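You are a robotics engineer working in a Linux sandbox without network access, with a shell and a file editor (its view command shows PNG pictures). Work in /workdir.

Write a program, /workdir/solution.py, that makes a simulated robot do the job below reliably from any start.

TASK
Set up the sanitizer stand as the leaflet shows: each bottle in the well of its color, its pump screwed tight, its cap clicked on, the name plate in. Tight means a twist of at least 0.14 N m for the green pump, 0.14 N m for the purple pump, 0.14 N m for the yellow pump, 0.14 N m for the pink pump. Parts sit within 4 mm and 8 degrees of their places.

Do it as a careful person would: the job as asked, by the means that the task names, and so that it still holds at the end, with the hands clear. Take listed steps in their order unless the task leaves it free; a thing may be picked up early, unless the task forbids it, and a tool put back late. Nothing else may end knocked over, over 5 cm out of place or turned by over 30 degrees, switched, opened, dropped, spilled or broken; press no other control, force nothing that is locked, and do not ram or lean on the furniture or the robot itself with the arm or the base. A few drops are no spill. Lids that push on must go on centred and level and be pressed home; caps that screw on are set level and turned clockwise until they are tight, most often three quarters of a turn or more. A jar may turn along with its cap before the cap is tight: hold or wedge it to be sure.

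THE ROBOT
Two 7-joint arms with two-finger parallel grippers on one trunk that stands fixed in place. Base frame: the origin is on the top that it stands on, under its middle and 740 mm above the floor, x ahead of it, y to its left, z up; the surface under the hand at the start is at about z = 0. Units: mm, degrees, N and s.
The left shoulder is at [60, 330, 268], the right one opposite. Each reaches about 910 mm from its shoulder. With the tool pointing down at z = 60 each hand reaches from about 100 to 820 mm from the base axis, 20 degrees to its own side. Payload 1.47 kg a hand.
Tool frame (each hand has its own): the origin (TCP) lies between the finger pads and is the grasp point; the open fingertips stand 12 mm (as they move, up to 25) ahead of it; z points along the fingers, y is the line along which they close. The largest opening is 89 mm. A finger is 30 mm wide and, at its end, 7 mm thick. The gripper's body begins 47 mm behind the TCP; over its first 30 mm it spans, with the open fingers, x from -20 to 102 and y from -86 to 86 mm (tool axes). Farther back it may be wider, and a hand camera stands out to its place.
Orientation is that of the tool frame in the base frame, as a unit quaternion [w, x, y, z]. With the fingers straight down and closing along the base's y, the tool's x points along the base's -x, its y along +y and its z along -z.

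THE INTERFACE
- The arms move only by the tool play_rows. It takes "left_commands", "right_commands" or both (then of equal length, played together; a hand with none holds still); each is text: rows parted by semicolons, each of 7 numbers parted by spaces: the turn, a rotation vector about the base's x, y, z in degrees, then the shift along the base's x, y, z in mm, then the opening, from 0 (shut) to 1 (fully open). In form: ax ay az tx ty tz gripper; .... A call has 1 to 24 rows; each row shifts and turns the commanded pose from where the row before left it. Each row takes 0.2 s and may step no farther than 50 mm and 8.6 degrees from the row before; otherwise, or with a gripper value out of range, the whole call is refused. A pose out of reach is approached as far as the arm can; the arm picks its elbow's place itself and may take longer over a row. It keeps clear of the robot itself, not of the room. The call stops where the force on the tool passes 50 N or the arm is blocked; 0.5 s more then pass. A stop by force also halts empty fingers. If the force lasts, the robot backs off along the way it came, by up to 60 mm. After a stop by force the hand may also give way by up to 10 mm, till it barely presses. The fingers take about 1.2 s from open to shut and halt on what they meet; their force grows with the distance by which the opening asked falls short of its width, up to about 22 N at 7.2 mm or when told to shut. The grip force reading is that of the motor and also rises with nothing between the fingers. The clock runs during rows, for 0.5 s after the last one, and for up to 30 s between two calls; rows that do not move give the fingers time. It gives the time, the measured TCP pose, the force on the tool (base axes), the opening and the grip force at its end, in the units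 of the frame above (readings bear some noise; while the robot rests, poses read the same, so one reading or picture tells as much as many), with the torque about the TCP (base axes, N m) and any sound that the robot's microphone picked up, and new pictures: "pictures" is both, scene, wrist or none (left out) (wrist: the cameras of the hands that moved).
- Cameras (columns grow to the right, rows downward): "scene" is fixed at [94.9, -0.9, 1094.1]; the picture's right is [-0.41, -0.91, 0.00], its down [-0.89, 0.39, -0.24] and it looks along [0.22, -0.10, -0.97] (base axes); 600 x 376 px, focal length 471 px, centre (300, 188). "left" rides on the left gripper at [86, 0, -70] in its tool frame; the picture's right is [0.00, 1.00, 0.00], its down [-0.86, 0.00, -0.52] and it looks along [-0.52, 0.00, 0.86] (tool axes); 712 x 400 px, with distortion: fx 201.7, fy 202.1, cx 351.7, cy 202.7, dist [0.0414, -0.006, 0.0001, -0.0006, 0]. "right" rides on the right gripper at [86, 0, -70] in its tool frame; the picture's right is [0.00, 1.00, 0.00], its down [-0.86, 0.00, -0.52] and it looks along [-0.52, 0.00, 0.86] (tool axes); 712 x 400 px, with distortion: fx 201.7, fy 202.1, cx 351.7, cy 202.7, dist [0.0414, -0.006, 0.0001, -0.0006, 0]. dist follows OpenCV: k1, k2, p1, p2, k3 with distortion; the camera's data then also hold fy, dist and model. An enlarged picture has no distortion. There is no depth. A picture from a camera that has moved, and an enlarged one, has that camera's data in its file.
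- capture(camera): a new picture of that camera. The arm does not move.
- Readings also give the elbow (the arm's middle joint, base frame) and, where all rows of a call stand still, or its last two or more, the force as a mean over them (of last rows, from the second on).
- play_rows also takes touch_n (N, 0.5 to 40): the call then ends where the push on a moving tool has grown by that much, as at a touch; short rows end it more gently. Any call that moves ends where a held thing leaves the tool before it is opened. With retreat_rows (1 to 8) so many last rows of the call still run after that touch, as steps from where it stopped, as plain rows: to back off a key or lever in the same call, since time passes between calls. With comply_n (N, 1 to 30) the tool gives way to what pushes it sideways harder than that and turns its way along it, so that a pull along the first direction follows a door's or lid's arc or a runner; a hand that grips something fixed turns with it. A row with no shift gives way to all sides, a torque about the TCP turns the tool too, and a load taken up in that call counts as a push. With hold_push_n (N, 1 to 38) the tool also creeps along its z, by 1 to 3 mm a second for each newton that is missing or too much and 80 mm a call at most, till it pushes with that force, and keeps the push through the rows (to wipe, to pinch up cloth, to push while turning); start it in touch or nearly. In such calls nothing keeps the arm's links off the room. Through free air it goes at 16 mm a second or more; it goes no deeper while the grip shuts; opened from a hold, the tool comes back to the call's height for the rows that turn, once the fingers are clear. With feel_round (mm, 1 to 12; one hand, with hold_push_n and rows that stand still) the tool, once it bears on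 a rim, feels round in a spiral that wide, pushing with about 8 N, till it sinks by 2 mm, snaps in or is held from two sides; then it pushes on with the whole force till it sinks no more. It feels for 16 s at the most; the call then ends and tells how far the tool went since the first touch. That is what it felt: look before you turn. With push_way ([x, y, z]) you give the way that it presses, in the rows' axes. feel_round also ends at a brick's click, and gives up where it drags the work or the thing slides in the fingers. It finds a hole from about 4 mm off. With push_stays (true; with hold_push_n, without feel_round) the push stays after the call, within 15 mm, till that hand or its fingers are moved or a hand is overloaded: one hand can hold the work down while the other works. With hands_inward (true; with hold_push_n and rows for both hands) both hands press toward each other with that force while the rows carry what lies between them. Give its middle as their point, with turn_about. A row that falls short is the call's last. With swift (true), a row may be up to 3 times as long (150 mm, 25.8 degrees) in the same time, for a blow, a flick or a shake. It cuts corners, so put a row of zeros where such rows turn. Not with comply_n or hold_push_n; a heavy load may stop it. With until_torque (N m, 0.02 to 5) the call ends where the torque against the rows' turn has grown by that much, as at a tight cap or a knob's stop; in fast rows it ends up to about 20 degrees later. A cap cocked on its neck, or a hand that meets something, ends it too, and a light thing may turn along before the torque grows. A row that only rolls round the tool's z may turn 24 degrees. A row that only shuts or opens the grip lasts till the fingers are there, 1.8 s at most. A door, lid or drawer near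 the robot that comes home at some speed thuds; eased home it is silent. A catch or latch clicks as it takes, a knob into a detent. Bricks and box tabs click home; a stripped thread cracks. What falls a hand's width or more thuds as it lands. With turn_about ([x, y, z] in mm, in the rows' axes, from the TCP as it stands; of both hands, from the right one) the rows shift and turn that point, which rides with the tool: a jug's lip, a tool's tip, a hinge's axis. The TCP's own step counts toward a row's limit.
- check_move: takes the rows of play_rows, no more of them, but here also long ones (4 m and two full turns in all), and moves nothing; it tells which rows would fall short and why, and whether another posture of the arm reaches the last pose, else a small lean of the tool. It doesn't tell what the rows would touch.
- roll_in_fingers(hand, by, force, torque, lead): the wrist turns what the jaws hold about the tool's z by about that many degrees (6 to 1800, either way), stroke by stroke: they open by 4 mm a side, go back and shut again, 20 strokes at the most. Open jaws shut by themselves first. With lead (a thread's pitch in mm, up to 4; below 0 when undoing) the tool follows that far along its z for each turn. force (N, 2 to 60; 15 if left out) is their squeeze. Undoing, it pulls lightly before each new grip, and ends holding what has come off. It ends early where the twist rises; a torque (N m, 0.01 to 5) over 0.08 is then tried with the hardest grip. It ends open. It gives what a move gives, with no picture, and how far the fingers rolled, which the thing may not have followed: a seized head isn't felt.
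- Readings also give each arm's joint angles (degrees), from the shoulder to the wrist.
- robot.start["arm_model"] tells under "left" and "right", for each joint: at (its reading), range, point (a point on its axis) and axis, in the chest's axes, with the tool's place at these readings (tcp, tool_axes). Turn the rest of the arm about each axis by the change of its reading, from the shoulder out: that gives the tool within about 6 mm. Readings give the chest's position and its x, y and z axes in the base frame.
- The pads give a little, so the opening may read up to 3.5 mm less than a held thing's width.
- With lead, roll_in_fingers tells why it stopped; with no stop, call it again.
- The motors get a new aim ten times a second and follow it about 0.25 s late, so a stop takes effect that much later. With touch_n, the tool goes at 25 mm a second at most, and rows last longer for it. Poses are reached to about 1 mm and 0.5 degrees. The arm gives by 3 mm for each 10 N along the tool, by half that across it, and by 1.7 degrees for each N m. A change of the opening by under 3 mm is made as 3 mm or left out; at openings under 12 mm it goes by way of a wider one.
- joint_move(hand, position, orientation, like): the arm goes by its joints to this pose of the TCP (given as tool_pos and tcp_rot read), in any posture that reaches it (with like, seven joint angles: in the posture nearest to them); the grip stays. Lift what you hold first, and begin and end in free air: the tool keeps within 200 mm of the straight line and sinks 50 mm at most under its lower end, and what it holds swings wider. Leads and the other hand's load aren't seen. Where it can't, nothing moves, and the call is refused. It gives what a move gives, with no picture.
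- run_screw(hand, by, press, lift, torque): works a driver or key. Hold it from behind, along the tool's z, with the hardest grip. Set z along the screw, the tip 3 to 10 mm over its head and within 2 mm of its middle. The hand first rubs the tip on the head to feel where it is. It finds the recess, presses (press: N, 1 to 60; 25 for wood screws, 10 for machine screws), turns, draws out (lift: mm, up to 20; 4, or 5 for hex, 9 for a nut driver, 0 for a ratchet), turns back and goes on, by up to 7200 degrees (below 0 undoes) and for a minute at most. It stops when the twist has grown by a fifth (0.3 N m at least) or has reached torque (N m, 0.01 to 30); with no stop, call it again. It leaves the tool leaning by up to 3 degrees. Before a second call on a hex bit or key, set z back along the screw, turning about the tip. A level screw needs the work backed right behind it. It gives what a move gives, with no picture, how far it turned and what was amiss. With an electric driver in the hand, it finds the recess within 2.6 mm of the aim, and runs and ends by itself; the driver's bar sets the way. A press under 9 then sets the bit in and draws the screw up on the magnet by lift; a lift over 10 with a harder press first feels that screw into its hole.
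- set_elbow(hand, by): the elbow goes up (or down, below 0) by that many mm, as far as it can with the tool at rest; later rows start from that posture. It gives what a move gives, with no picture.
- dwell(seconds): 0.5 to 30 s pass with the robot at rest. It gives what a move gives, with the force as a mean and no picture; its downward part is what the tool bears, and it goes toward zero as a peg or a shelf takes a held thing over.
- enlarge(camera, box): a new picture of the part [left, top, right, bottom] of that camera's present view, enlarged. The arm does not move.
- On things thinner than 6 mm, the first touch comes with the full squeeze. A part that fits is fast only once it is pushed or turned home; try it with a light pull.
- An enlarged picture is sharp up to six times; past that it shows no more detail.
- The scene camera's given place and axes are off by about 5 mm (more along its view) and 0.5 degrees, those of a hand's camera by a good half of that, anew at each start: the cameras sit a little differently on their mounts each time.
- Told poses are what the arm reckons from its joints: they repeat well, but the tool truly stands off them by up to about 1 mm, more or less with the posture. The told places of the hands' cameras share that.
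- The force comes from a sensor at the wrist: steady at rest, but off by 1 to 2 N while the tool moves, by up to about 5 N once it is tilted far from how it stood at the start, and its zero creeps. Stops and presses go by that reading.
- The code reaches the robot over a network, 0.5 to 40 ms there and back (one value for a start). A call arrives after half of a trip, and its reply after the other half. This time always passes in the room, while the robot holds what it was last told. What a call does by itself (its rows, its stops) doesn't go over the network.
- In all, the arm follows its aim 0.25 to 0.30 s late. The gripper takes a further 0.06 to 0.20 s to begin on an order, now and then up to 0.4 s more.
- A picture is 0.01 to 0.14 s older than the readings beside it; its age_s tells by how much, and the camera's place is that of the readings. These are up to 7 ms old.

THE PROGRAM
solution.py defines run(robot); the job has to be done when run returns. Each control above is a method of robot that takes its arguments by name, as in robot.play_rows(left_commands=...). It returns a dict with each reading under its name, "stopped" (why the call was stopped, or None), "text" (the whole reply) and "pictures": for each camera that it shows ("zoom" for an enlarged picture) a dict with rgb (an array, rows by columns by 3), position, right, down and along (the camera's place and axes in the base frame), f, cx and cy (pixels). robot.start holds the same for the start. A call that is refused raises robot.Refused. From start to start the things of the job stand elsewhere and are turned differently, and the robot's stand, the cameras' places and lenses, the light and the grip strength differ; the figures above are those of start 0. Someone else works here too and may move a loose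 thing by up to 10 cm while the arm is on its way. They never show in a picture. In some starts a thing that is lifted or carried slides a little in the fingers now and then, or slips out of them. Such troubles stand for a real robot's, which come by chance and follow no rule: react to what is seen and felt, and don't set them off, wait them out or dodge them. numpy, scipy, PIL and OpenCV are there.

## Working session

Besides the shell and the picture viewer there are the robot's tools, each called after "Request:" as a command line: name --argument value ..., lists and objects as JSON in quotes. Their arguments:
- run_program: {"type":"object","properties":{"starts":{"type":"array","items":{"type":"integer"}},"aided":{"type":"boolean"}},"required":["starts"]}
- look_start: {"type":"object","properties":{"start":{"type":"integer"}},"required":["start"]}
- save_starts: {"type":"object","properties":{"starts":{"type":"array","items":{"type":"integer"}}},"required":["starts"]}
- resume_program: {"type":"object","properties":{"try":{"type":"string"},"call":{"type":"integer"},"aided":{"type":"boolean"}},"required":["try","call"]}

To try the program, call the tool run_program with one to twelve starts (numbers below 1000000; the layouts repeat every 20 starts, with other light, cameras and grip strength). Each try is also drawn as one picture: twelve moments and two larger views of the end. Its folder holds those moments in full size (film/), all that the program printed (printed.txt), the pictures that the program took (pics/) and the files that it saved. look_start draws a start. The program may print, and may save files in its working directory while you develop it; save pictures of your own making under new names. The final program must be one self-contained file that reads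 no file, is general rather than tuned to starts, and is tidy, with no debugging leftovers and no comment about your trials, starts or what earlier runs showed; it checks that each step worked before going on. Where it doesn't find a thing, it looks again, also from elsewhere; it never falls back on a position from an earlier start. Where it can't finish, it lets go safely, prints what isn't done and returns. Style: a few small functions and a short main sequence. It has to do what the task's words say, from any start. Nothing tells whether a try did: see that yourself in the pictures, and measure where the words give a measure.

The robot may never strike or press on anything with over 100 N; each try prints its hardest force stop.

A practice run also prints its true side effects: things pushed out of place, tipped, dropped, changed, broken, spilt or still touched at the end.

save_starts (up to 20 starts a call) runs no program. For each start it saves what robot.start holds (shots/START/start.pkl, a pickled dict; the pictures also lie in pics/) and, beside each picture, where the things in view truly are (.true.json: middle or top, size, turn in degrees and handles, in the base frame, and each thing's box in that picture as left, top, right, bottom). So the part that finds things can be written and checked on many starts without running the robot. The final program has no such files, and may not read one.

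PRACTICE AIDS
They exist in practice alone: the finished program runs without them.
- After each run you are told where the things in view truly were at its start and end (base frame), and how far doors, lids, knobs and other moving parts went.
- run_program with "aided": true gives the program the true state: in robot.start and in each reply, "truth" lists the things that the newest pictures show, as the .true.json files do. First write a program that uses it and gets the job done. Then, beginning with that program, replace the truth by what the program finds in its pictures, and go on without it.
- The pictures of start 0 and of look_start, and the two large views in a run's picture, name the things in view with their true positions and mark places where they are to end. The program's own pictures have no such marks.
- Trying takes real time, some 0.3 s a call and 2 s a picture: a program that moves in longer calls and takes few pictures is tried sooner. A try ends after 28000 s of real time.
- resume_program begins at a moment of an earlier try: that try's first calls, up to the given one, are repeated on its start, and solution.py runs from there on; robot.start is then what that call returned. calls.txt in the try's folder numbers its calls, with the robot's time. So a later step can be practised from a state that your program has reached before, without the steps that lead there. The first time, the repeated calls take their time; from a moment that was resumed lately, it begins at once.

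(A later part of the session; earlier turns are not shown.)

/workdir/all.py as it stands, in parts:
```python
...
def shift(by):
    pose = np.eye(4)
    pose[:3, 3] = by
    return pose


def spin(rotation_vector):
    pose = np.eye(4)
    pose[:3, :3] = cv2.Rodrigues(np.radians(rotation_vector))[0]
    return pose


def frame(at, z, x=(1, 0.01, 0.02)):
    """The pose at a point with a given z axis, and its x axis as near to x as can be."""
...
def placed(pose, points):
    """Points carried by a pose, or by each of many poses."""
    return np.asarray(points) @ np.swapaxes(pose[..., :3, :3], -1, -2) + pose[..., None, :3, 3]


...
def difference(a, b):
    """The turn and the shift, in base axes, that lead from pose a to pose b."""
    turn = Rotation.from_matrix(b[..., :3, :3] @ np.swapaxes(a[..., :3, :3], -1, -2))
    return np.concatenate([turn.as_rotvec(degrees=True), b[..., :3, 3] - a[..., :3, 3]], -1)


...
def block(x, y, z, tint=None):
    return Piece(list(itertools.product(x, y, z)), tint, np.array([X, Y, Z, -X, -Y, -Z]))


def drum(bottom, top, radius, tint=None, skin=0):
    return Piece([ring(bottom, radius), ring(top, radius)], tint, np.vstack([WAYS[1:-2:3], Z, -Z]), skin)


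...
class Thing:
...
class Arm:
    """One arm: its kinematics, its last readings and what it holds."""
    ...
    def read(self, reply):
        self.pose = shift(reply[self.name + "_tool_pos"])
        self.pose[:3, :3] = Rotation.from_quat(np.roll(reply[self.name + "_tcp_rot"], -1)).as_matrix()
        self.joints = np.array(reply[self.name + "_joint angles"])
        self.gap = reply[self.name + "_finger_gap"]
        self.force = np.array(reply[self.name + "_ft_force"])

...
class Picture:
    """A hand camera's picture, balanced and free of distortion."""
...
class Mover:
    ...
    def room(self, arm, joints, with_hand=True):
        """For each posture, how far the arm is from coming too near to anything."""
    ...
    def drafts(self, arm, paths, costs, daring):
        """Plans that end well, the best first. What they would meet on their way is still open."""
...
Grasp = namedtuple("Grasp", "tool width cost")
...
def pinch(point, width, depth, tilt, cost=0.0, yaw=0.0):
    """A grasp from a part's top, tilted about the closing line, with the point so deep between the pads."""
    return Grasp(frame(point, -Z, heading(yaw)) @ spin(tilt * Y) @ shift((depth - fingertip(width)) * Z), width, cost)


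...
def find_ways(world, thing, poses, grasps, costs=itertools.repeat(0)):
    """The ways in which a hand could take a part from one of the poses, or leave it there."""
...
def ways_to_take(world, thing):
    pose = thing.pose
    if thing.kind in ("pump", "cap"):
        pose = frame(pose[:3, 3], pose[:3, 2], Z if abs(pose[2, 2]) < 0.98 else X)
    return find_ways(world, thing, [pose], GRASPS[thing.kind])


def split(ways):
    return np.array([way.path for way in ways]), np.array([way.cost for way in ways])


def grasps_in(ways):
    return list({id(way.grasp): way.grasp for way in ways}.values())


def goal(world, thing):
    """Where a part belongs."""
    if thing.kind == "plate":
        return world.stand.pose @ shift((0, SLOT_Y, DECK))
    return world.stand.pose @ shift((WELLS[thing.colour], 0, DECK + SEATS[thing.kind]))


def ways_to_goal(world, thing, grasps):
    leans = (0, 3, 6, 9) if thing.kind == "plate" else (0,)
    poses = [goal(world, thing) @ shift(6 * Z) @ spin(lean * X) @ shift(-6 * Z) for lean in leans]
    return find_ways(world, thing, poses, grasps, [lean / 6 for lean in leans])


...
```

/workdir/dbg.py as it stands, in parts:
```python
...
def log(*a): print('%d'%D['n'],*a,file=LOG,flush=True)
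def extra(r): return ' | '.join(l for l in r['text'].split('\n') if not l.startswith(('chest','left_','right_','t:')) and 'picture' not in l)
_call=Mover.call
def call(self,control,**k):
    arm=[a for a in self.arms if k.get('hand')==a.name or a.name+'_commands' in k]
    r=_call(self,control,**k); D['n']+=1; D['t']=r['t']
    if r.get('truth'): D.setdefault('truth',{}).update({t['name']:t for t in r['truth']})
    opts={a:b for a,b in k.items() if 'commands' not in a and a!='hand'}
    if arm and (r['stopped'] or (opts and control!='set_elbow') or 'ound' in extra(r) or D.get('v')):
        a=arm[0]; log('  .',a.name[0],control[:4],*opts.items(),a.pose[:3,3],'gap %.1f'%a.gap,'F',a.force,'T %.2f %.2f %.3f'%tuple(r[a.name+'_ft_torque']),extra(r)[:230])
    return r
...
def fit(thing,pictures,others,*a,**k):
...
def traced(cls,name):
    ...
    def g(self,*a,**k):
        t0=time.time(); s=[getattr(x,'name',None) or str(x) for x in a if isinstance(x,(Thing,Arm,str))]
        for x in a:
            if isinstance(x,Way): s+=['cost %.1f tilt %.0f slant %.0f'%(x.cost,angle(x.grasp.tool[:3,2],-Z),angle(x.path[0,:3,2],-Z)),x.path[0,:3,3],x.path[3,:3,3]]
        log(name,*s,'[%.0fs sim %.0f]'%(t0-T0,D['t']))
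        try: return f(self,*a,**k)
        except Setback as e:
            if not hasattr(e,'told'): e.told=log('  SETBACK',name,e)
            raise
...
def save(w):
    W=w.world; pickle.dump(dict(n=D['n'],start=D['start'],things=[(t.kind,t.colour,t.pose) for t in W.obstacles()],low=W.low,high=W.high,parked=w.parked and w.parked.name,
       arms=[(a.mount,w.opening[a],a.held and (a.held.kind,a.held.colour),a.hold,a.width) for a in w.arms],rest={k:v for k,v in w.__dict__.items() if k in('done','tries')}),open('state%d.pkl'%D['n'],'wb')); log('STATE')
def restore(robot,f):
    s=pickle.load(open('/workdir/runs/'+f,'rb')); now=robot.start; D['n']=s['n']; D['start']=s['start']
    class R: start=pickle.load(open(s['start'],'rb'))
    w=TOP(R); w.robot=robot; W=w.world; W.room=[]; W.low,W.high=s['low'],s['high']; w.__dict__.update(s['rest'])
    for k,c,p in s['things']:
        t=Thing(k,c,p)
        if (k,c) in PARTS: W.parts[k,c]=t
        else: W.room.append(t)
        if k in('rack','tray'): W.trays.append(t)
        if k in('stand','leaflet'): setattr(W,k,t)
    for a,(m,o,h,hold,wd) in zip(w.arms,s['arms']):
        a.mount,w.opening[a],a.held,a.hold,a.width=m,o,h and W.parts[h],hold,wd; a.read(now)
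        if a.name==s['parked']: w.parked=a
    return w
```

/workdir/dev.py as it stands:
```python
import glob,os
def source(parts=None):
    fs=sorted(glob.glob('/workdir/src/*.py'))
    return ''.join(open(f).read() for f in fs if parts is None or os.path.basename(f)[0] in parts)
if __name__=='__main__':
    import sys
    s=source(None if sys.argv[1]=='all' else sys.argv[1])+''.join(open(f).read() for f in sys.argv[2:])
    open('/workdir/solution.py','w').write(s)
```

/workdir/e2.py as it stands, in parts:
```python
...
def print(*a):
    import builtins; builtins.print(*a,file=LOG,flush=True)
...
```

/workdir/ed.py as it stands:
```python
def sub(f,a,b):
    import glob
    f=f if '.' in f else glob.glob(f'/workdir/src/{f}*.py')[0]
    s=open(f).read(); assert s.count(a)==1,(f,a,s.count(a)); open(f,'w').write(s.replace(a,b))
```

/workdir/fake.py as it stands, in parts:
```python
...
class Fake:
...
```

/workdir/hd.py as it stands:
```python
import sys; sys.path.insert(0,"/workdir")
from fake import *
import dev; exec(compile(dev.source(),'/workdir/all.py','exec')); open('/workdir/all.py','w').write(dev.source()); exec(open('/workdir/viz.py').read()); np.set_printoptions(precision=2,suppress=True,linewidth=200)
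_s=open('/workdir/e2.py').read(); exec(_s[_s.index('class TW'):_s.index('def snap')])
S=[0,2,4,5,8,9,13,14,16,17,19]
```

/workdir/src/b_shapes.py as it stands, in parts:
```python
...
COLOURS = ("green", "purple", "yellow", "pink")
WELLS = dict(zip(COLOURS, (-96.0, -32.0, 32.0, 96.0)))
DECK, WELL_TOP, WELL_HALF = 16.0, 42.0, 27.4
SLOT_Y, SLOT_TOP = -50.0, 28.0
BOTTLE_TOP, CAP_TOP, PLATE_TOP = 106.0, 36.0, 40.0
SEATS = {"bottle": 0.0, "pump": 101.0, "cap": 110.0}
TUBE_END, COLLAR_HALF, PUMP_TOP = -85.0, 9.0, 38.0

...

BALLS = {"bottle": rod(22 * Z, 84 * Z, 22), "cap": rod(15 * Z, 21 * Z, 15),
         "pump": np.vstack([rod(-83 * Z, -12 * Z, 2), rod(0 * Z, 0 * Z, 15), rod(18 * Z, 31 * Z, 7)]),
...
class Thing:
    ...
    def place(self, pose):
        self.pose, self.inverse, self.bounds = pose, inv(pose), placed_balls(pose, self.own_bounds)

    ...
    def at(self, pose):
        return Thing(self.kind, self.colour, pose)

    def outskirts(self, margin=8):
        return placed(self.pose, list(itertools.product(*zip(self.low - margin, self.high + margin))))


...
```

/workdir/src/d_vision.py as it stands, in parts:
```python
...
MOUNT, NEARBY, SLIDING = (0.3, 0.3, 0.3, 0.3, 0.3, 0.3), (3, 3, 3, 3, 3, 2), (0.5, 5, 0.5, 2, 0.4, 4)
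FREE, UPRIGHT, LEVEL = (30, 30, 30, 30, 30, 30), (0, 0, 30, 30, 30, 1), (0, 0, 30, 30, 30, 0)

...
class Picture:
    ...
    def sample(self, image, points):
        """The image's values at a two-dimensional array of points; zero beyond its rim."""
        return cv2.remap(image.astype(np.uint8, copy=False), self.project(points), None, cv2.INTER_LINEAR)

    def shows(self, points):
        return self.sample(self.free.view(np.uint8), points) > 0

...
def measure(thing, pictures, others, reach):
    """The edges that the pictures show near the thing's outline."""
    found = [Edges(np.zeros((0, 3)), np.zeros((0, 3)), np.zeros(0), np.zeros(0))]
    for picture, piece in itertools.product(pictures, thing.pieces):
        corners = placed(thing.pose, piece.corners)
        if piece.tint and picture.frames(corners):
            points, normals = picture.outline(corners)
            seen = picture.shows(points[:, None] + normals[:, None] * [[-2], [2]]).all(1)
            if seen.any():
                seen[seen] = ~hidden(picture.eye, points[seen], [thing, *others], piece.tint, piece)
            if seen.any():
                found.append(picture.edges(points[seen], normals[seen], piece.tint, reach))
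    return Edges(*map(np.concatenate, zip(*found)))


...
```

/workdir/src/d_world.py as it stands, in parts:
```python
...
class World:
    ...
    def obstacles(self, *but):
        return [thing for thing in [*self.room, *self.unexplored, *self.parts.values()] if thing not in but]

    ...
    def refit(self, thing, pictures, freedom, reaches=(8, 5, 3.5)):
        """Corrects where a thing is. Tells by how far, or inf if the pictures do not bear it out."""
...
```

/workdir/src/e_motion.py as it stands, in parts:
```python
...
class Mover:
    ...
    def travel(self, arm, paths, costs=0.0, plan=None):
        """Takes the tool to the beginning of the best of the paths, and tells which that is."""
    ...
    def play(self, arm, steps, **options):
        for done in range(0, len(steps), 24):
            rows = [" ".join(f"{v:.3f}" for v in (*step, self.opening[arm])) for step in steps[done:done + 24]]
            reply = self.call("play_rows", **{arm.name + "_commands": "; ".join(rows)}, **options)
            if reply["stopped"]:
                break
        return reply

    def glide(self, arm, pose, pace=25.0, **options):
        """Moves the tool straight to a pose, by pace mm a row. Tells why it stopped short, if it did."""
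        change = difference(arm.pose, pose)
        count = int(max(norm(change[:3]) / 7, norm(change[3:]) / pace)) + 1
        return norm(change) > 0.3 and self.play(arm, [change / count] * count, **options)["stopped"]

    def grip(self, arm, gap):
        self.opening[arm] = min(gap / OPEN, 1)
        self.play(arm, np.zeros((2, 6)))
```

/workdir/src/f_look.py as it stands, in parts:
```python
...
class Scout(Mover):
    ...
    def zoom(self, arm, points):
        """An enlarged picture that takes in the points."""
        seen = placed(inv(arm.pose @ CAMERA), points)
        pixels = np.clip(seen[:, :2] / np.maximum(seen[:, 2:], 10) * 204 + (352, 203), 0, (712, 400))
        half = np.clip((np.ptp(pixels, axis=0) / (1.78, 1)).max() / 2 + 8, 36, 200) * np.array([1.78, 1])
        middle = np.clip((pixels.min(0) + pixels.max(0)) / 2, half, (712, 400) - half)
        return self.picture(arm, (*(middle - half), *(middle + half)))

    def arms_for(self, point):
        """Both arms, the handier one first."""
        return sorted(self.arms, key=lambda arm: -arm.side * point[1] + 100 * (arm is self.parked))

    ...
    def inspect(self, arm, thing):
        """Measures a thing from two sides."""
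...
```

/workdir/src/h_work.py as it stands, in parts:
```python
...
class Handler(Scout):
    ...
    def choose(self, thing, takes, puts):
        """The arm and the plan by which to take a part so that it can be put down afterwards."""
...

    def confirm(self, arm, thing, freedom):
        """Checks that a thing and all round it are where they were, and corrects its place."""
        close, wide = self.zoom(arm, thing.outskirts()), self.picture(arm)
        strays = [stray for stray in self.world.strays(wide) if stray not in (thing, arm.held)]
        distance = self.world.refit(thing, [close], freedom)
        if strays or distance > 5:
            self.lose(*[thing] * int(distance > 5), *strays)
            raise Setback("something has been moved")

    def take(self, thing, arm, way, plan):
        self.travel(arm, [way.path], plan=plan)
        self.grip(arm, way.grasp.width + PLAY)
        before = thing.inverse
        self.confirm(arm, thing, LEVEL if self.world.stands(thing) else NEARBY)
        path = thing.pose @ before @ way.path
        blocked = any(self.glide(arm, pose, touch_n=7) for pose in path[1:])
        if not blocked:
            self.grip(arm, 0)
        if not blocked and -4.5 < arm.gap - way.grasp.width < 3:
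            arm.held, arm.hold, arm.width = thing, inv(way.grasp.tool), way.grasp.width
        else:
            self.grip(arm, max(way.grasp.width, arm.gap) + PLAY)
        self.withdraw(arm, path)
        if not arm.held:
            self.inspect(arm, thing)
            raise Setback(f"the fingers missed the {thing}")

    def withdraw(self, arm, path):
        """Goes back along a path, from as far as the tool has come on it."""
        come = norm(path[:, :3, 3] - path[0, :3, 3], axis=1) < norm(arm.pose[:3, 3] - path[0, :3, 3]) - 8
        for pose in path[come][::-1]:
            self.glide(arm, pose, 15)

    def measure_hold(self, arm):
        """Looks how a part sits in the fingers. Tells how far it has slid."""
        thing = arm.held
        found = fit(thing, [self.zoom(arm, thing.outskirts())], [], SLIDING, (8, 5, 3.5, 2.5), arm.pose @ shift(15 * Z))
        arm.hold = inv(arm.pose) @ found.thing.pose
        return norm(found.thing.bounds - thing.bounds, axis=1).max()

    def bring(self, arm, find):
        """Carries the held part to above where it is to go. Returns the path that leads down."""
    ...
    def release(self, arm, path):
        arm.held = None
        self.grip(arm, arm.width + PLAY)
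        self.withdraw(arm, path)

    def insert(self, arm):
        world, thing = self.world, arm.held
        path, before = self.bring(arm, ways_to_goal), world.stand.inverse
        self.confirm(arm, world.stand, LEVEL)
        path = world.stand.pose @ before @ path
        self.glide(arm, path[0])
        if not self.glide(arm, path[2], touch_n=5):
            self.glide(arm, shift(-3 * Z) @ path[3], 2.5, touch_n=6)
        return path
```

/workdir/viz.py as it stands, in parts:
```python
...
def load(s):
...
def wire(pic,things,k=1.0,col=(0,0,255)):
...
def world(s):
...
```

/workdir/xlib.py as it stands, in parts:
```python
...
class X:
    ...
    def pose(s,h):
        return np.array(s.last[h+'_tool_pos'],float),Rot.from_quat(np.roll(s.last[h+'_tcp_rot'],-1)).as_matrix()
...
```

```bash
cd /workdir && python3 - <<'E'
from ed import sub
sub('dbg.py',"and 'picture' not in l)","and 'picture' not in l and 'joints allow' not in l)")
sub('dbg.py',"low=W.low,high=W.high,","low=W.low,high=W.high,now=[(a.joints,a.gap,a.pose) for a in w.arms],")
sub('dbg.py',"; a.read(now)\n","\n        if now: a.read(now)\n        else: a.joints,a.gap,a.pose=s['now'][a.side<0]\n")
sub('dbg.py',"e.told=log('  SETBACK',name,e)","e.told=log('  SETBACK',name,e); save(self)")
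sub('dbg.py',"(opts and control!='set_elbow')","(set(opts)-{'touch_n'} and control!='set_elbow')")
sub('e','norm(change) > 0.3','norm(change) > 1')
E
cat > off.py <<'E'
# offline header with the dev wrapper: w=st('014_start9',100); p=pk('014_start9',93)
import sys,os; sys.path.insert(0,"/workdir"); os.makedirs('/tmp/off',exist_ok=True); os.chdir('/tmp/off')
import dev; _s=dev.source()+open('/workdir/dbg.py').read(); open('/workdir/all.py','w').write(_s); exec(compile(_s,'/workdir/all.py','exec'))
LOG=sys.stdout; fit=_fit; Picture.__init__=_pic
class NoRobot: start=None
def st(run,n): return restore(NoRobot,f'{run}/state{n}.pkl')
def pk(run,n,w=None):
    d,name,state,things=pickle.load(open(f'/workdir/runs/{run}/p{n}.pkl','rb')); d['rgb']=cv2.imdecode(d['rgb'],1)
    if w is None:
        f=f'/workdir/runs/{run}/start.pkl'
        if not os.path.exists(f): f=pickle.load(open(glob.glob(f'/workdir/runs/{run}/state*.pkl')[0],'rb'))['start']
        s=pickle.load(open(f,'rb')); arms=[Arm(x,s) for x in('left','right')]
    else: arms=w.arms
    for a in arms: a.joints,a.gap,a.pose,a.mount=state[a.name]
    p=Picture(d,arms[name=='right'],arms); p.things=[Thing(*t) for t in things]; p.by={(t.kind,t.colour):t for t in p.things}; p.n=n; return p
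_sheet=sheet
def sheet(ims,n): _sheet(ims,n,'/workdir/v/m.png')
exec('def wire'+open('/workdir/viz.py').read().split('def wire')[1])
E
cat > /tmp/t18.py <<'E'
exec(open('/workdir/off.py').read())
s=pickle.load(open('/workdir/runs/014_start9/state100.pkl','rb')); d=pickle.load(open('/workdir/runs/014_start9/p93.pkl','rb'))[2]; s['now']=[d[x][:3] for x in('left','right')]; pickle.dump(s,open('/workdir/runs/014_start9/state100.pkl','wb'))
w=st('014_start9',100); a=w.arms[0]; a.gap=44; W=w.world
ways=ways_to_goal(W,a.held,[Grasp(inv(a.hold),44,0)]); print(len(ways),a.joints,w.room(a,a.joints[None]))
for daring in (0,.3,1):
    P=w.drafts(a,*split(ways),daring); print(daring,len(P),[(round(p.cost,1),int(p.choice),round(w.room(a,p.postures).min()),int(w.room(a,p.postures).argmin()),round(w.room(a,p.postures,False).min())) for p in P[:8]])
E
python3 /tmp/t18.py | sed 's/np.float64//g'
```

```text
2 [-50.3  49.   93.  123.5 -52.6  70.8  42.6] [54.2]
0 1 [((5.5), 0, -28, 20, 58)]
0.3 89 [((5.5), 0, -27, 38, 58), ((5.5), 0, -29, 38, 58), ((5.5), 0, -24, 38, 58), ((5.5), 0, -28, 37, 58), ((5.5), 0, -27, 38, 58), ((5.5), 0, -28, 37, 58), ((5.5), 0, -33, 36, 58), ((5.5), 0, -34, 37, 58)]
1 81 [((5.5), 0, -26, 62, 58), ((5.8), 0, -39, 58, 58), ((5.8), 0, -7, 61, 58), ((5.8), 0, -12, 65, 58), ((5.8), 0, -41, 43, 58), ((5.9), 0, -19, 65, 58), ((5.9), 0, -31, 62, 58), ((5.9), 0, -33, 41, 51)]
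```

```bash
cd /workdir && python3 - <<'E'
from ed import sub
sub('e','''        knots = here + way[:, None] * np.linspace(0, 1, 4)[:, None]
        bold = daring * self.rng.uniform(0, 1, (count, 1, 1))
''','''        bold = daring * self.rng.uniform(0, 1, (count, 1, 1))
        shares = np.abs([[0], [0], [1], [1]] - np.sqrt(bold) * self.rng.uniform(0, [[0], [0.5], [0.5], [0]], (count, 4, 1)))
        knots = here + way[:, None] * shares
        knots[:, 1:3, 2] = np.maximum(knots[:, 1:3, 2], CRUISE)
''')
sub('e','ELBOW_PLAY = 4.5','ELBOW_PLAY, CRUISE = 4.5, 240.0')
E
cat > x1.py <<'E'
def move(w,t):
    W=w.world
    if t.kind=='pump': w.inspect(w.arms_for(t.pose[:3,3])[0],t)
    a=ways_to_take(W,t); arm,way,plan=w.choose(t,a,ways_to_goal(W,t,grasps_in(a))); w.take(t,arm,way,plan); log('gap',arm.gap); path=w.insert(arm); log('off',difference(goal(W,t),t.pose)[3:]); return arm,path
def run(robot):
    w=restore(robot,"014_start9/state100.pkl"); W=w.world; a=w.arms[0]
    try:
        w.release(a,w.insert(a))
        w.release(*move(w,W.parts['bottle','pink'])); save(w)
        a,path=move(w,W.parts['pump','green']); save(w)
        w.zoom(a,a.held.outskirts()); t=a.held
        w.release(a,path); w.inspect(a,t); log(t.pose[:3,2]*57.3)
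    except Setback as e: log(e)
    save(w)
E
python3 dev.py all dbg.py x1.py
```

```text
(no output)
```

Request:
resume_program --try "014_start9" --call 100

```text
start 9: the program crashed; ended at 230 s after 45 calls; force stops 0; side effects: none; picture: runs/015_start9/film.png
truly, at the start (base frame, mm): sanitizer stand middle [332.0, -192.0, 21.0], turned -96.0 degrees; aloe bottle middle [155.0, -96.0, 53.0], turned 95.0 degrees; lavender bottle middle [294.0, 87.0, 57.0], turned 99.0 degrees; lemon bottle middle [454.0, 104.0, 57.0], turned -115.0 degrees; rose bottle middle [447.0, -209.0, 53.0], turned 86.0 degrees; name plate middle [253.0, 100.0, 26.0], turned -90.0 degrees; green pump middle [343.0, -715.0, 16.0], turned -106.0 degrees; green dust cap middle [142.0, -406.0, 18.0], turned 39.0 degrees; purple pump middle [185.0, -615.0, 18.0], turned 62.0 degrees; purple dust cap middle [449.0, -494.0, 22.0], turned 59.0 degrees; yellow pump middle [356.0, -454.0, 18.0], turned -66.0 degrees; yellow dust cap middle [226.0, -345.0, 18.0], turned 159.0 degrees; pink pump middle [491.0, -585.0, 18.0], turned -114.0 degrees; pink dust cap middle [232.0, -131.0, 18.0], turned 173.0 degrees; parts tray middle [363.0, 100.0, 8.0], turned -90.0 degrees; sanitizer leaflet middle [633.0, -205.0, 133.0], turned -90.0 degrees
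truly, at the end (base frame, mm): sanitizer stand middle [332.0, -192.0, 21.0], turned -96.0 degrees; aloe bottle middle [353.0, -97.0, 69.0], turned -96.0 degrees; lavender bottle middle [347.0, -162.0, 69.0], turned 175.0 degrees; lemon bottle middle [341.0, -225.0, 69.0], turned 174.0 degrees; rose bottle middle [333.0, -288.0, 69.0], turned 84.0 degrees; name plate middle [253.0, 100.0, 26.0], turned -90.0 degrees; green pump middle [343.0, -715.0, 16.0], turned -106.0 degrees; green dust cap middle [142.0, -406.0, 18.0], turned 39.0 degrees; purple pump middle [185.0, -615.0, 18.0], turned 62.0 degrees; purple dust cap middle [449.0, -494.0, 22.0], turned 59.0 degrees; yellow pump middle [356.0, -454.0, 18.0], turned -66.0 degrees; yellow dust cap middle [226.0, -345.0, 18.0], turned 159.0 degrees; pink pump middle [491.0, -585.0, 18.0], turned -114.0 degrees; pink dust cap middle [232.0, -131.0, 18.0], turned 173.0 degrees; parts tray middle [346.0, -530.0, 44.0], turned -91.0 degrees
Traceback (most recent call last):
  File "solution.py", line 1349, in run
    a,path=move(w,W.parts['pump','green']); save(w)
           ~~~~^^^^^^^^^^^^^^^^^^^^^^^^^^^
  File "solution.py", line 1343, in move
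    a=ways_to_take(W,t); arm,way,plan=w.choose(t,a,ways_to_goal(W,t,grasps_in(a))); w.take(t,arm,way,plan); log('gap',arm.gap); path=w.insert(arm); log('off',difference(goal(W,t),t.pose)[3:]); return arm,path
                         ^^^^^^^^^^^^
TypeError: cannot unpack non-iterable NoneType object
```

```bash
cd /workdir && W=260 ./L
```

```text
100 insert left [72s sim 0]
100 bring left [72s sim 0]
104   fit measure_hold yellow bottle q 0.56 n 38 [ 0.  -0.1 -0.  -0.2 -0.   0.2] at [ 338.5 -225.7   86.9]
106   fit refit stand q 0.75 n 69 [-0.   0.   0.3  0.   1.1  0. ] at [ 342.1 -192.3    0. ]
109 release left [92s sim 159]
113 choose pink bottle [95s sim 164]
113 park left [95s sim 164]
118 take pink bottle right cost 5.4 tilt 20 slant 20 [ 446.8 -210.8  143.3] [ 446.8 -210.8   73.3] [103s sim 173]
123   fit refit pink bottle q 0.72 n 39 [-0.  -0.  -0.3  1.5 -0.8  0. ] at [ 448.5 -209.6    0. ]
128 gap 44.0
128 insert right [118s sim 191]
128 bring right [118s sim 191]
130   fit measure_hold pink bottle q 0.66 n 26 [-0.  -2.4  0.  -2.5 -0.  -1.5] at [ 332.6 -291.1   87.1]
132   fit refit stand q 0.62 n 44 [-0.   0.  -0.1  1.2 -4.1  0. ] at [ 343.3 -196.4    0. ]
135   . r play ('touch_n', 6) [ 333.5 -293.8   90.3] gap 44.0 F [-0.4 -0.3  0.6] T 0.04 -0.02 0.000 stopped in row 10 (right hand): the force on the tool changed by as much as was asked; the commanded pose now lies on the row's line, as far along as the tool g
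135 off [0.  0.2 1.6]
135 release right [136s sim 203]
138 STATE
138 inspect right green pump [139s sim 207]
144   fit refit green pump q 0.91 n 168 [-0.5  0.3  0.  -0.4 -0.1  0.4] at [ 365.3 -722.4   16.7]
144 choose green pump [154s sim 224]
144 park right [155s sim 224]
```

```bash
cd /workdir && cat > F <<'E'
#!/usr/bin/env python3
# F run n1 n2 ... : sheet of the saved fit pictures
import sys,glob,cv2,numpy as np
d=glob.glob('/workdir/runs/'+sys.argv[1]+'*')[-1]; fs=sorted(glob.glob(d+'/f0*.jpg')); ns=[int(a) for a in sys.argv[2:]]
ims=[cv2.imread(f) for f in fs if not ns or int(f.split('/')[-1][1:5]) in ns]; n=min(5,len(ims)); ims+=[ims[0]*0]*(-len(ims)%n)
cv2.imwrite('/workdir/v/m.png',np.vstack([np.hstack(ims[i:i+n]) for i in range(0,len(ims),n)]))
E
chmod +x F; cat > /tmp/t18.py <<'E'
exec(open('/workdir/off.py').read())
w=st('015_start9',138); M=pickle.load(open('/workdir/mounts.pkl','rb'))[9]; np.set_printoptions(precision=2)
for a,m in zip(w.arms,M): print(difference(np.eye(4),a.mount),difference(np.eye(4),m))
ps=[pk('015_start9',n) for n in(130,131,132)]+[pk('014_start9',58)]
sheet([wire(p,[t for t in p.things if t.kind in('bottle','stand')]) for p in ps],2)
E
python3 /tmp/t18.py
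```

```text
[ 0.15  0.42 -0.35 -1.19 -0.05  1.08] [ 0.21  0.43 -0.38 -0.53  0.06  1.01]
[ 0.25  0.28  0.06 -3.17 -0.43  7.  ] [ 0.23  0.31  0.01 -3.19 -0.08  7.24]
```

View /workdir/v/m.png

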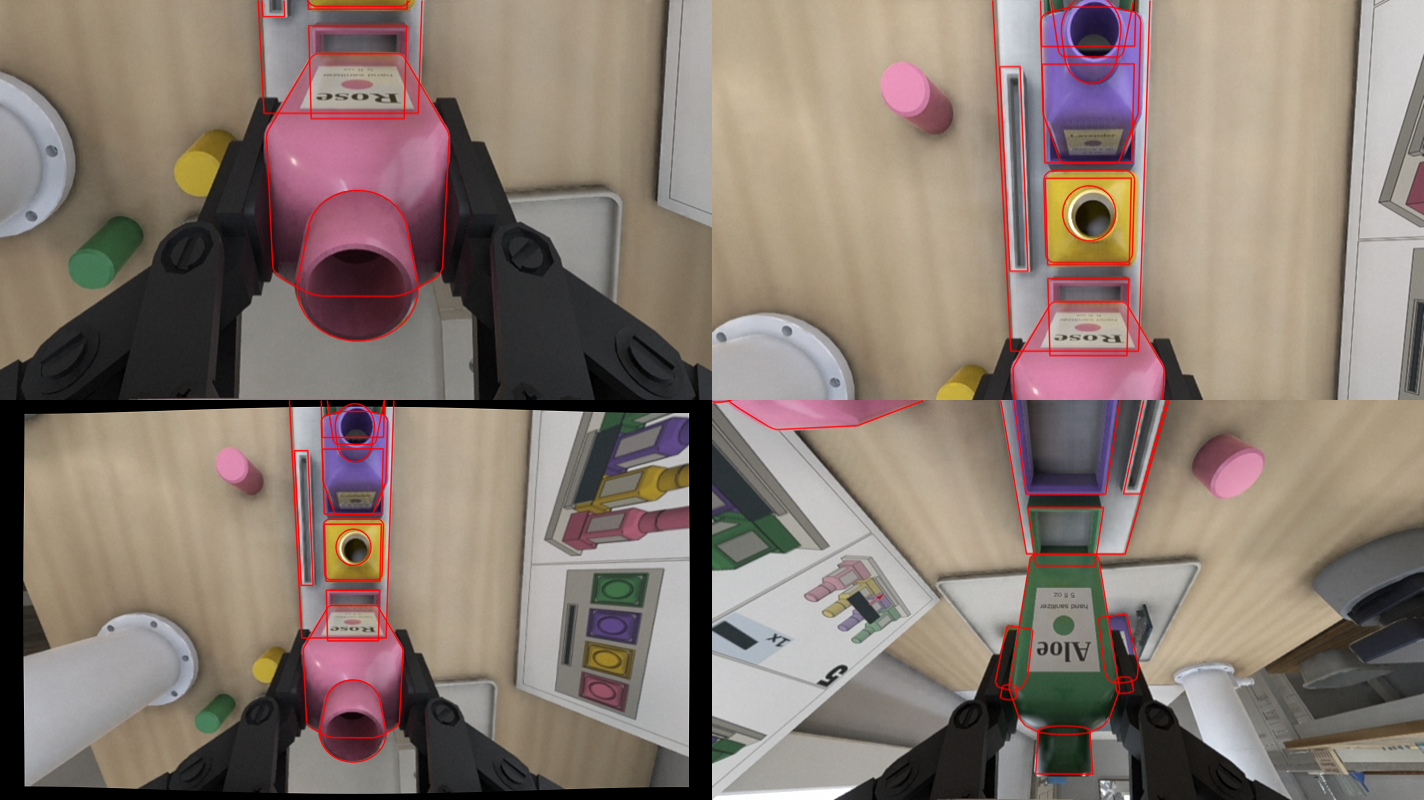

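```bash
cd /workdir && cat > /tmp/t16.py <<'E'
exec(open('/tmp/t15.py').read().split("if __name__")[0])
M=pickle.load(open('mounts.pkl','rb'))
xs=np.arange(-30,30,.25); zz=np.arange(110,0,-.25)
grids={'side':np.stack(np.meshgrid(xs,22,zz),-1)[0].transpose(1,0,2),'top':np.stack(np.meshgrid(xs,xs,106),-1)[:,:,0]}
acc={(z,c):[0,0] for z in grids for c in COLOURS}
for s in [0,2,4,8,13,14,19]:
    arms,shots,pic,T=load(s); w=world(s)
    for a,m in zip(arms,M[s]): a.mount=m
    P=[pic(d) for d in shots if d['tag']!='fingers' and d['box']]
    for c in COLOURS:
     t=w.parts['bottle',c]; t=t.at(frame(t.pose[:3,3],Z,TW(T).by['bottle',c].pose[:3,0]))
     for p in P:
      if norm(p.eye-t.pose[:3,3])>420: continue
      for z,g in grids.items():
       for k in range(4):
        Q=t.pose@spin(90.*k*Z); G=placed(Q,g)
        if z=='side' and placed(inv(Q),p.eye)[0,1]<110: continue
        v=p.shows(G); acc[z,c][0]+=p.sample(p.rgb,G)*v[...,None].astype(float); acc[z,c][1]+=v
I={z:(a/np.maximum(b,1)[...,None]) for z,(a,b) in acc.items()}
cv2.imwrite('v/m.png',np.vstack([np.hstack([I[z,c] for c in COLOURS]) for z in grids])[:,:,::-1].astype(np.uint8))
E
python3 /tmp/t16.py
```

```text
(no output)
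```

View /workdir/v/m.png

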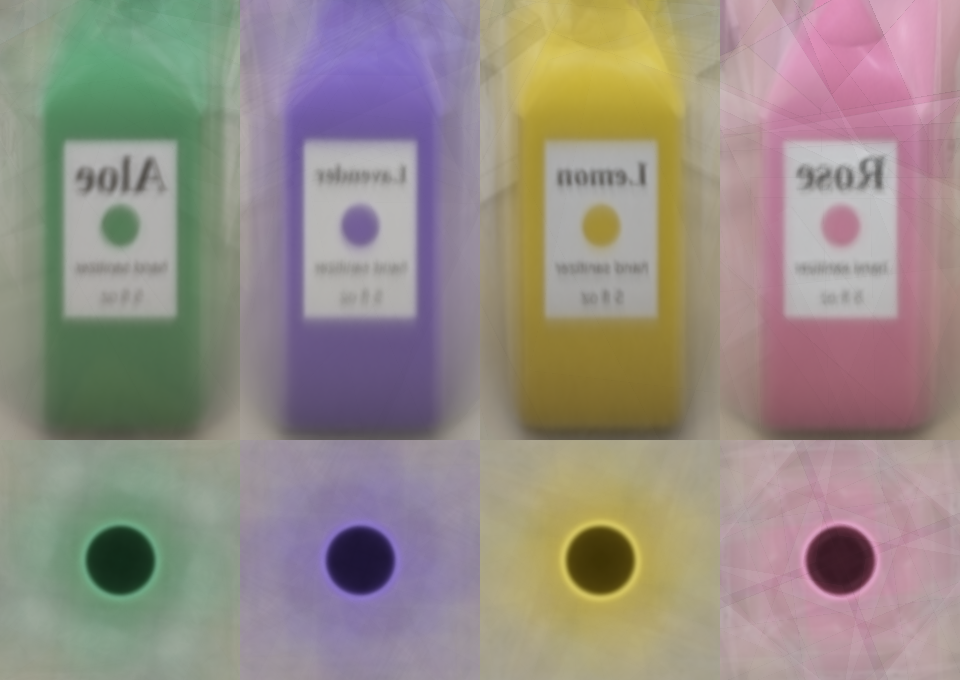

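```bash
cd /workdir && python3 - <<'E'
from ed import sub
sub('b','''BALLS = {''','''MARKS = {"bottle": [drum(BOTTLE_TOP - 0.1, BOTTLE_TOP, 8.8, "dark")]
                   + [block(*[(-14.1, 14.1), (s * 21.9, s * 22)][::order], (30.5, 75), "grey")
                      for s in (-1, 1) for order in (-1, 1)],
         "stand": [block((-61.8, 61.8), (SLOT_Y - 3.6, SLOT_Y + 3.6), (SLOT_TOP - 0.1, SLOT_TOP), "dark")]}
BALLS = {''')
sub('b','''SEATS = {"bottle": 0.0, "pump": 101.0, "cap": 110.0}
''','''SEATS = {"pump": 101.0, "cap": 9.0}
''')
sub('d_v','itertools.product(pictures, thing.pieces):','itertools.product(pictures, thing.pieces + MARKS.get(thing.kind, [])):')
sub('g','''def goal(world, thing):
    """Where a part belongs."""
    if thing.kind == "plate":
        return world.stand.pose @ shift((0, SLOT_Y, DECK))
    return world.stand.pose @ shift((WELLS[thing.colour], 0, DECK + SEATS[thing.kind]))
''','''def support(world, thing):
    """What a part goes on or in."""
    return world.parts.get(({"pump": "bottle", "cap": "pump"}.get(thing.kind), thing.colour), world.stand)


def goal(world, thing):
    """Where a part belongs."""
    if thing.kind in SEATS:
        return support(world, thing).pose @ shift(SEATS[thing.kind] * Z)
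    return world.stand.pose @ shift((0, SLOT_Y, DECK) if thing.kind == "plate" else (WELLS[thing.colour], 0, DECK))
''')
sub('h','''        path, before = self.bring(arm, ways_to_goal), world.stand.inverse
        self.confirm(arm, world.stand, LEVEL)
        path = world.stand.pose @ before @ path
''','''        path, before = self.bring(arm, ways_to_goal), goal(world, thing)
        self.confirm(arm, support(world, thing), SETTLED, thing.at(before))
        path = goal(world, thing) @ inv(before) @ path
''')
sub('h','''    def confirm(self, arm, thing, freedom):''','''    def confirm(self, arm, thing, freedom, focus):''')
sub('h','''close, wide = self.zoom(arm, thing.outskirts()), self''','''close, wide = self.zoom(arm, focus.outskirts(20)), self''')
sub('h','''else NEARBY)''','''else NEARBY, thing)''')
sub('h','''refit(thing, [close], freedom)''','''refit(thing, [close], freedom, (3, 2.5) if freedom is SETTLED else (8, 5, 3.5))''')
sub('h','''[], SLIDING, (8, 5, 3.5, 2.5), arm.pose @ shift(15 * Z))''','''self.world.obstacles(thing), SLIDING,
                    (8, 5, 3.5, 2.5), arm.pose @ shift(15 * Z))''')
sub('d_v','FREE, UPRIGHT, LEVEL =','SETTLED = (0, 0, 0.3, 0.7, 0.7, 0)\nFREE, UPRIGHT, LEVEL =')
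sub('off.py',"def st(run,n): return restore(NoRobot,f'{run}/state{n}.pkl')","""def st(run,n):
    import fake,copy
    w=restore(NoRobot,f'{run}/state{n}.pkl'); w.robot=fake.Fake(0,globals()); w.robot.arms={a.name:copy.copy(a) for a in w.arms}; return w""")
E
cat > /tmp/t18.py <<'E'
exec(open('/workdir/off.py').read())
np.set_printoptions(precision=2)
for run,n,c in(('015_start9',130,'pink'),('015_start9',104,'yellow'),('014_start9',57,'green'),('014_start9',80,'purple')):
    p=pk(run,n); t=p.by['bottle',c]; r=fit(t,[p],[x for x in p.things if x is not t],SLIDING,(8,5,3.5,2.5),p.tool@shift(15*Z)); print(r[1:],difference(t.pose,r.thing.pose),end=' ')
    p=pk(run,n+1); t=p.by['stand',None]; r=fit(t,[p],[x for x in p.things if x is not t],SETTLED,(3,2.5)); print(r[1:],r.thing.pose[:2,3])
w=st('015_start9',138); W=w.world; a=w.arms[1]; t=W.parts['pump','green']; print(t.pose[:3,2])
A=ways_to_take(W,t); B=ways_to_goal(W,t,grasps_in(A))
def g(x): return int(round(np.degrees(np.arctan2(x.grasp.tool[0,2],-x.grasp.tool[2,2]))))
print(len(A),sorted({g(x) for x in A}),len(B),sorted({g(x) for x in B}),sorted({g(x) for x in B[:150]}))
for L in (B[:150],B,A):
  o={}
  for d in(0,.5,1):
    for p in w.drafts(a,*split(L),d): o[g(L[p.choice])]=min(o.get(g(L[p.choice]),99),round(float(p.cost),1))
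  print(sorted(o.items()))
E
python3 /tmp/t18.py | sed 's/np.float64//g'
```

```text
((0.7712643893697084), 68) [-0.03  0.02  0.01  0.01  0.53  0.09] ((0.6005043188524543), 91) [ 342.38 -192.33]
((0.847773658563855), 79) [ 0.31 -0.08  0.01  0.06  0.17 -0.12] ((0.7680009373949588), 101) [ 342.33 -193.27]
((0.7250036070089089), 84) [ 0.49 -0.1   0.05  0.2   0.51 -0.25] ((0.8280439697362981), 65) [ 343.15 -193.28]
((0.8946631501043365), 77) [ 0.33 -0.04  0.01  0.06  0.41 -0.3 ] ((0.695092770091526), 141) [ 343.24 -192.2 ]
[ 0.96 -0.29 -0.02]
22 [-135, -120, -105, -90, -75, -60, -45, -30, 60, 75, 90, 105, 120, 135] 113 [-75, -60, -45, -30, 60, 75] [-75, -60, -45, -30, 60, 75]
[(-75, 12.5), (-60, 10.9), (-45, 8.8), (-30, 7.0), (60, 9.7)]
[(-75, 12.5), (-60, 10.9), (-45, 8.8), (-30, 7.0), (60, 10.2)]
[(-135, 13.4), (-120, 12.8), (-90, 16.0), (90, 10.2), (120, 12.4), (135, 9.7)]
```

```bash
cd /workdir && python3 - <<'E'
s=open('src/h_work.py').read()
s=s[:s.index('    def insert(')]+'''    def lower(self, arm, path, force=6):
        """Follows a path down until the part bears on something. Tells how far above its end that is."""
        self.glide(arm, path[0])
        if not any(self.glide(arm, pose, touch_n=5) for pose in path[1:3]):
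            self.glide(arm, shift(-4 * Z) @ path[3], 2.5, touch_n=force)
        return arm.pose[2, 3] - path[3, 2, 3]

    def pick(self, thing, find):
        """Takes a part up so that it can be put down in one of the ways that find gives."""
        takes = ways_to_take(self.world, thing)
        choice = self.choose(thing, takes, find(self.world, thing, grasps_in(takes)))
        if choice:
            self.take(thing, *choice)
        return choice and choice[0]

    def set_aside(self, thing):
        arm = self.pick(thing, ways_aside)
        if arm:
            path = self.bring(arm, ways_aside)
            self.lower(arm, path, 3)
            self.release(arm, path)
        return arm

    def insert(self, arm):
        world, thing = self.world, arm.held
        path, before = self.bring(arm, ways_to_goal), goal(world, thing)
        self.confirm(arm, support(world, thing), SETTLED, thing.at(before))
        path = goal(world, thing) @ inv(before) @ path
        self.lower(arm, path)
        return path


'''
open('src/h_work.py','w').write(s)
E
cat > x1.py <<'E'
def run(robot):
    w=restore(robot,"015_start9/state138.pkl"); W=w.world; a=w.arms[1]; t=W.parts['pump','green']
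    W.stand.place(shift([-.5,3.4,0])@W.stand.pose)
    for c in COLOURS: W.parts['bottle',c].place(goal(W,W.parts['bottle',c]))
    try:
        w.set_aside(t); w.inspect(a,t); save(w)
        a=w.pick(t,ways_to_goal); log('gap',a.gap); path=w.insert(a); log('off',difference(goal(W,t),t.pose)[3:]); save(w)
        w.measure_hold(a)
        w.release(a,path); w.inspect(a,t); log(t.pose[:3,2]*57.3)
    except Setback as e: log(e)
    save(w)
E
python3 dev.py all dbg.py x1.py
```

```text
(no output)
```

Request:
resume_program --try "015_start9" --call 138

```text
start 9: the program ran to its end; ended at 320 s after 60 calls; force stops 0; side effects: none; picture: runs/016_start9/film.png
truly, at the start (base frame, mm): sanitizer stand middle [332.0, -192.0, 21.0], turned -96.0 degrees; aloe bottle middle [155.0, -96.0, 53.0], turned 95.0 degrees; lavender bottle middle [294.0, 87.0, 57.0], turned 99.0 degrees; lemon bottle middle [454.0, 104.0, 57.0], turned -115.0 degrees; rose bottle middle [447.0, -209.0, 53.0], turned 86.0 degrees; name plate middle [253.0, 100.0, 26.0], turned -90.0 degrees; green pump middle [343.0, -715.0, 16.0], turned -106.0 degrees; green dust cap middle [142.0, -406.0, 18.0], turned 39.0 degrees; purple pump middle [185.0, -615.0, 18.0], turned 62.0 degrees; purple dust cap middle [449.0, -494.0, 22.0], turned 59.0 degrees; yellow pump middle [356.0, -454.0, 18.0], turned -66.0 degrees; yellow dust cap middle [226.0, -345.0, 18.0], turned 159.0 degrees; pink pump middle [491.0, -585.0, 18.0], turned -114.0 degrees; pink dust cap middle [232.0, -131.0, 18.0], turned 173.0 degrees; parts tray middle [363.0, 100.0, 8.0], turned -90.0 degrees; sanitizer leaflet middle [633.0, -205.0, 133.0], turned -90.0 degrees
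truly, at the end (base frame, mm): sanitizer stand middle [332.0, -192.0, 21.0], turned -96.0 degrees; aloe bottle middle [353.0, -99.0, 69.0], turned -96.0 degrees; lavender bottle middle [347.0, -162.0, 69.0], turned 175.0 degrees; lemon bottle middle [341.0, -225.0, 69.0], turned 174.0 degrees; rose bottle middle [333.0, -288.0, 69.0], turned 84.0 degrees; name plate middle [253.0, 100.0, 26.0], turned -90.0 degrees; green pump middle [353.0, -99.0, 103.0], turned -105.0 degrees; green dust cap middle [142.0, -406.0, 18.0], turned 39.0 degrees; purple pump middle [185.0, -615.0, 18.0], turned 62.0 degrees; purple dust cap middle [449.0, -494.0, 22.0], turned 59.0 degrees; yellow pump middle [356.0, -454.0, 18.0], turned -66.0 degrees; yellow dust cap middle [226.0, -345.0, 18.0], turned 159.0 degrees; pink pump middle [491.0, -585.0, 18.0], turned -114.0 degrees; pink dust cap middle [232.0, -131.0, 18.0], turned 173.0 degrees; parts tray middle [363.0, 100.0, 8.0], turned -90.0 degrees; sanitizer leaflet middle [633.0, -205.0, 133.0], turned -90.0 degrees
```

```bash
cd /workdir && W=170 ./L; ./F 016
```

```text
138 set_aside green pump [48s sim 0]
138 choose green pump [49s sim 0]
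138 take green pump right cost 1.4 tilt 90 slant 1 [ 365.9 -722.3  102.1] [ 365.9 -722.3   32.1] [49s sim 0]
143   fit refit green pump q 0.87 n 96 [-0.   0.   0.  -0.1  0.4 -0.3] at [ 365.5 -721.9   16. ]
148 bring right [62s sim 225]
152   fit measure_hold green pump q 0.88 n 63 [ 0.   0.6  0.1 -0.3 -0.1 -0. ] at [399.6 179.4  89.6]
155   . r play ('touch_n', 3) [401.1 180.4  35.5] gap 31.6 F [0.  0.  0.6] T -0.01 0.05 0.000 stopped in row 10 (right hand): the force on the tool changed by as much as 
155 release right [80s sim 242]
158 inspect right green pump [83s sim 246]
169   fit refit green pump q 0.76 n 178 [-0.6  1.1  0.1 -0.2  0.7  1.7] at [400.5 180.9  21.5]
169 STATE
169 choose green pump [97s sim 267]
169 park right [97s sim 267]
171 take green pump left cost 12.2 tilt 60 slant 31 [406.2 186.8 105. ] [406.2 186.8  35. ] [102s sim 275]
175   fit refit green pump q 0.86 n 92 [ 0.3 -0.3 -0.1 -1.2 -1.3 -0.3] at [399.3 179.6  21.1]
180 gap 31.6
180 insert left [113s sim 289]
180 bring left [113s sim 289]
183   fit measure_hold green pump q 0.63 n 77 [ 0.  -0.7 -0.   0.2 -0.   1.4] at [353.4 -97.6 241.3]
185   fit refit green bottle q 0.69 n 39 [-0.  -0.   0.  -0.   0.1 -0. ] at [352.2 -97.3  16. ]
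188   . l play ('touch_n', 6) [337.6 -96.1 132.6] gap 31.6 F [0.4 0.9 0.5] T 0.01 0.05 -0.100 stopped in row 9 (left hand): the force on the tool changed by as much as wa
188 off [ 0.  -0.3  6.6]
188 STATE
189   fit measure_hold green pump q 0.78 n 38 [-0.  -0.1  0.  -0.   0.   0.1] at [352.3 -97.6 123.6]
189 release left [131s sim 304]
193 inspect left green pump [134s sim 309]
198   fit refit green pump q 0.81 n 111 [-0.  -0.1  2.2 -0.2 -0.4  1.4] at [352.  -97.9 125. ]
198 [-0.1 -0.1 57.3]
198 STATE
```

View /workdir/v/m.png

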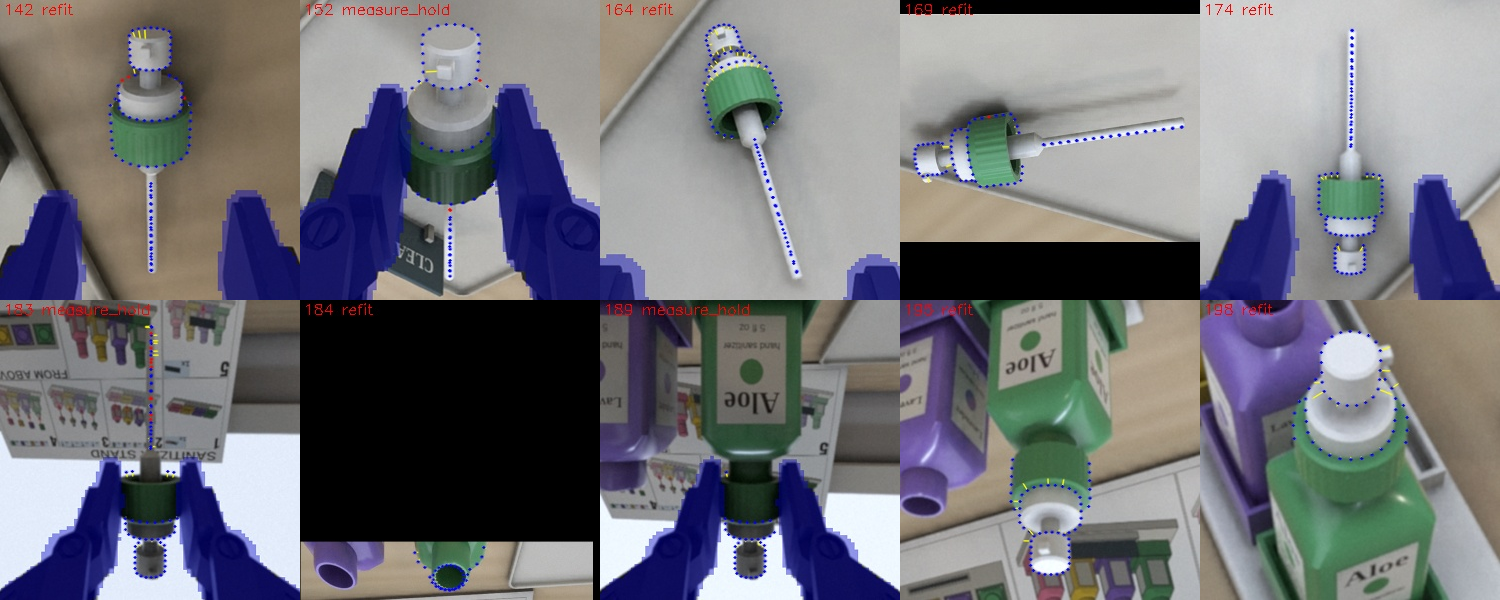

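```bash
cd /workdir && cat > x1.py <<'E'
def run(robot):
    w=restore(robot,"016_start9/state198.pkl"); W=w.world; a=w.arms[0]; t=W.parts['pump','green']
    g=pinch(0*Z,32,6,0); ways=find_ways(W,t,[frame(t.pose[:3,3],Z)],[g]); P,C=split(ways)
    P2=np.concatenate([P]+[P[:,3:]@spin(k*Z) for k in (30.,60.,90.,120.,150.,180.)],1)
    path=P[w.travel(a,P2,C)]; w.grip(a,42); b=t.inverse; w.confirm(a,t,NEARBY,t); path=shift(t.pose[:3,3]-inv(b)[:3,3])@path
    for p in path[1:]: w.glide(a,p,touch_n=5)
    save(w); D['v']=1; w.grip(a,0)
    for s in range(3):
        for i in range(6):
            r=w.play(a,[[0,0,-7.5,0,0,0]]*4,hold_push_n=4,until_torque=.2)
            if r['stopped'] or abs(r['left_ft_torque'][2])>.2: break
        else:
            D['v']=0; w.grip(a,42); w.play(a,[[0,0,22.5,0,0,0]]*8); w.grip(a,0); D['v']=1; continue
        break
    for i in range(5): w.play(a,[[0,0,-2,0,0,0]]*2)
    w.grip(a,42); w.withdraw(a,path); save(w)
E
python3 dev.py all dbg.py x1.py
```

```text
(no output)
```

Request:
resume_program --try "016_start9" --call 198

```text
start 9: the program ran to its end; ended at 387 s after 44 calls; force stops 0; side effects: none; picture: runs/017_start9/film.png
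truly, at the start (base frame, mm): sanitizer stand middle [332.0, -192.0, 21.0], turned -96.0 degrees; aloe bottle middle [155.0, -96.0, 53.0], turned 95.0 degrees; lavender bottle middle [294.0, 87.0, 57.0], turned 99.0 degrees; lemon bottle middle [454.0, 104.0, 57.0], turned -115.0 degrees; rose bottle middle [447.0, -209.0, 53.0], turned 86.0 degrees; name plate middle [253.0, 100.0, 26.0], turned -90.0 degrees; green pump middle [343.0, -715.0, 16.0], turned -106.0 degrees; green dust cap middle [142.0, -406.0, 18.0], turned 39.0 degrees; purple pump middle [185.0, -615.0, 18.0], turned 62.0 degrees; purple dust cap middle [449.0, -494.0, 22.0], turned 59.0 degrees; yellow pump middle [356.0, -454.0, 18.0], turned -66.0 degrees; yellow dust cap middle [226.0, -345.0, 18.0], turned 159.0 degrees; pink pump middle [491.0, -585.0, 18.0], turned -114.0 degrees; pink dust cap middle [232.0, -131.0, 18.0], turned 173.0 degrees; parts tray middle [363.0, 100.0, 8.0], turned -90.0 degrees; sanitizer leaflet middle [633.0, -205.0, 133.0], turned -90.0 degrees
truly, at the end (base frame, mm): sanitizer stand middle [332.0, -192.0, 21.0], turned -96.0 degrees; aloe bottle middle [353.0, -98.0, 69.0], turned -99.0 degrees; lavender bottle middle [347.0, -162.0, 69.0], turned 175.0 degrees; lemon bottle middle [341.0, -226.0, 69.0], turned 174.0 degrees; rose bottle middle [333.0, -288.0, 69.0], turned 84.0 degrees; name plate middle [253.0, 100.0, 26.0], turned -90.0 degrees; green pump middle [353.0, -98.0, 98.0], turned 56.0 degrees; green dust cap middle [142.0, -406.0, 18.0], turned 39.0 degrees; purple pump middle [185.0, -615.0, 18.0], turned 62.0 degrees; purple dust cap middle [449.0, -494.0, 22.0], turned 59.0 degrees; yellow pump middle [356.0, -454.0, 18.0], turned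 -66.0 degrees; yellow dust cap middle [226.0, -345.0, 18.0], turned 159.0 degrees; pink pump middle [491.0, -585.0, 18.0], turned -114.0 degrees; pink dust cap middle [232.0, -131.0, 18.0], turned 173.0 degrees; parts tray middle [363.0, 100.0, 8.0], turned -90.0 degrees; sanitizer leaflet middle [633.0, -205.0, 133.0], turned -90.0 degrees
```

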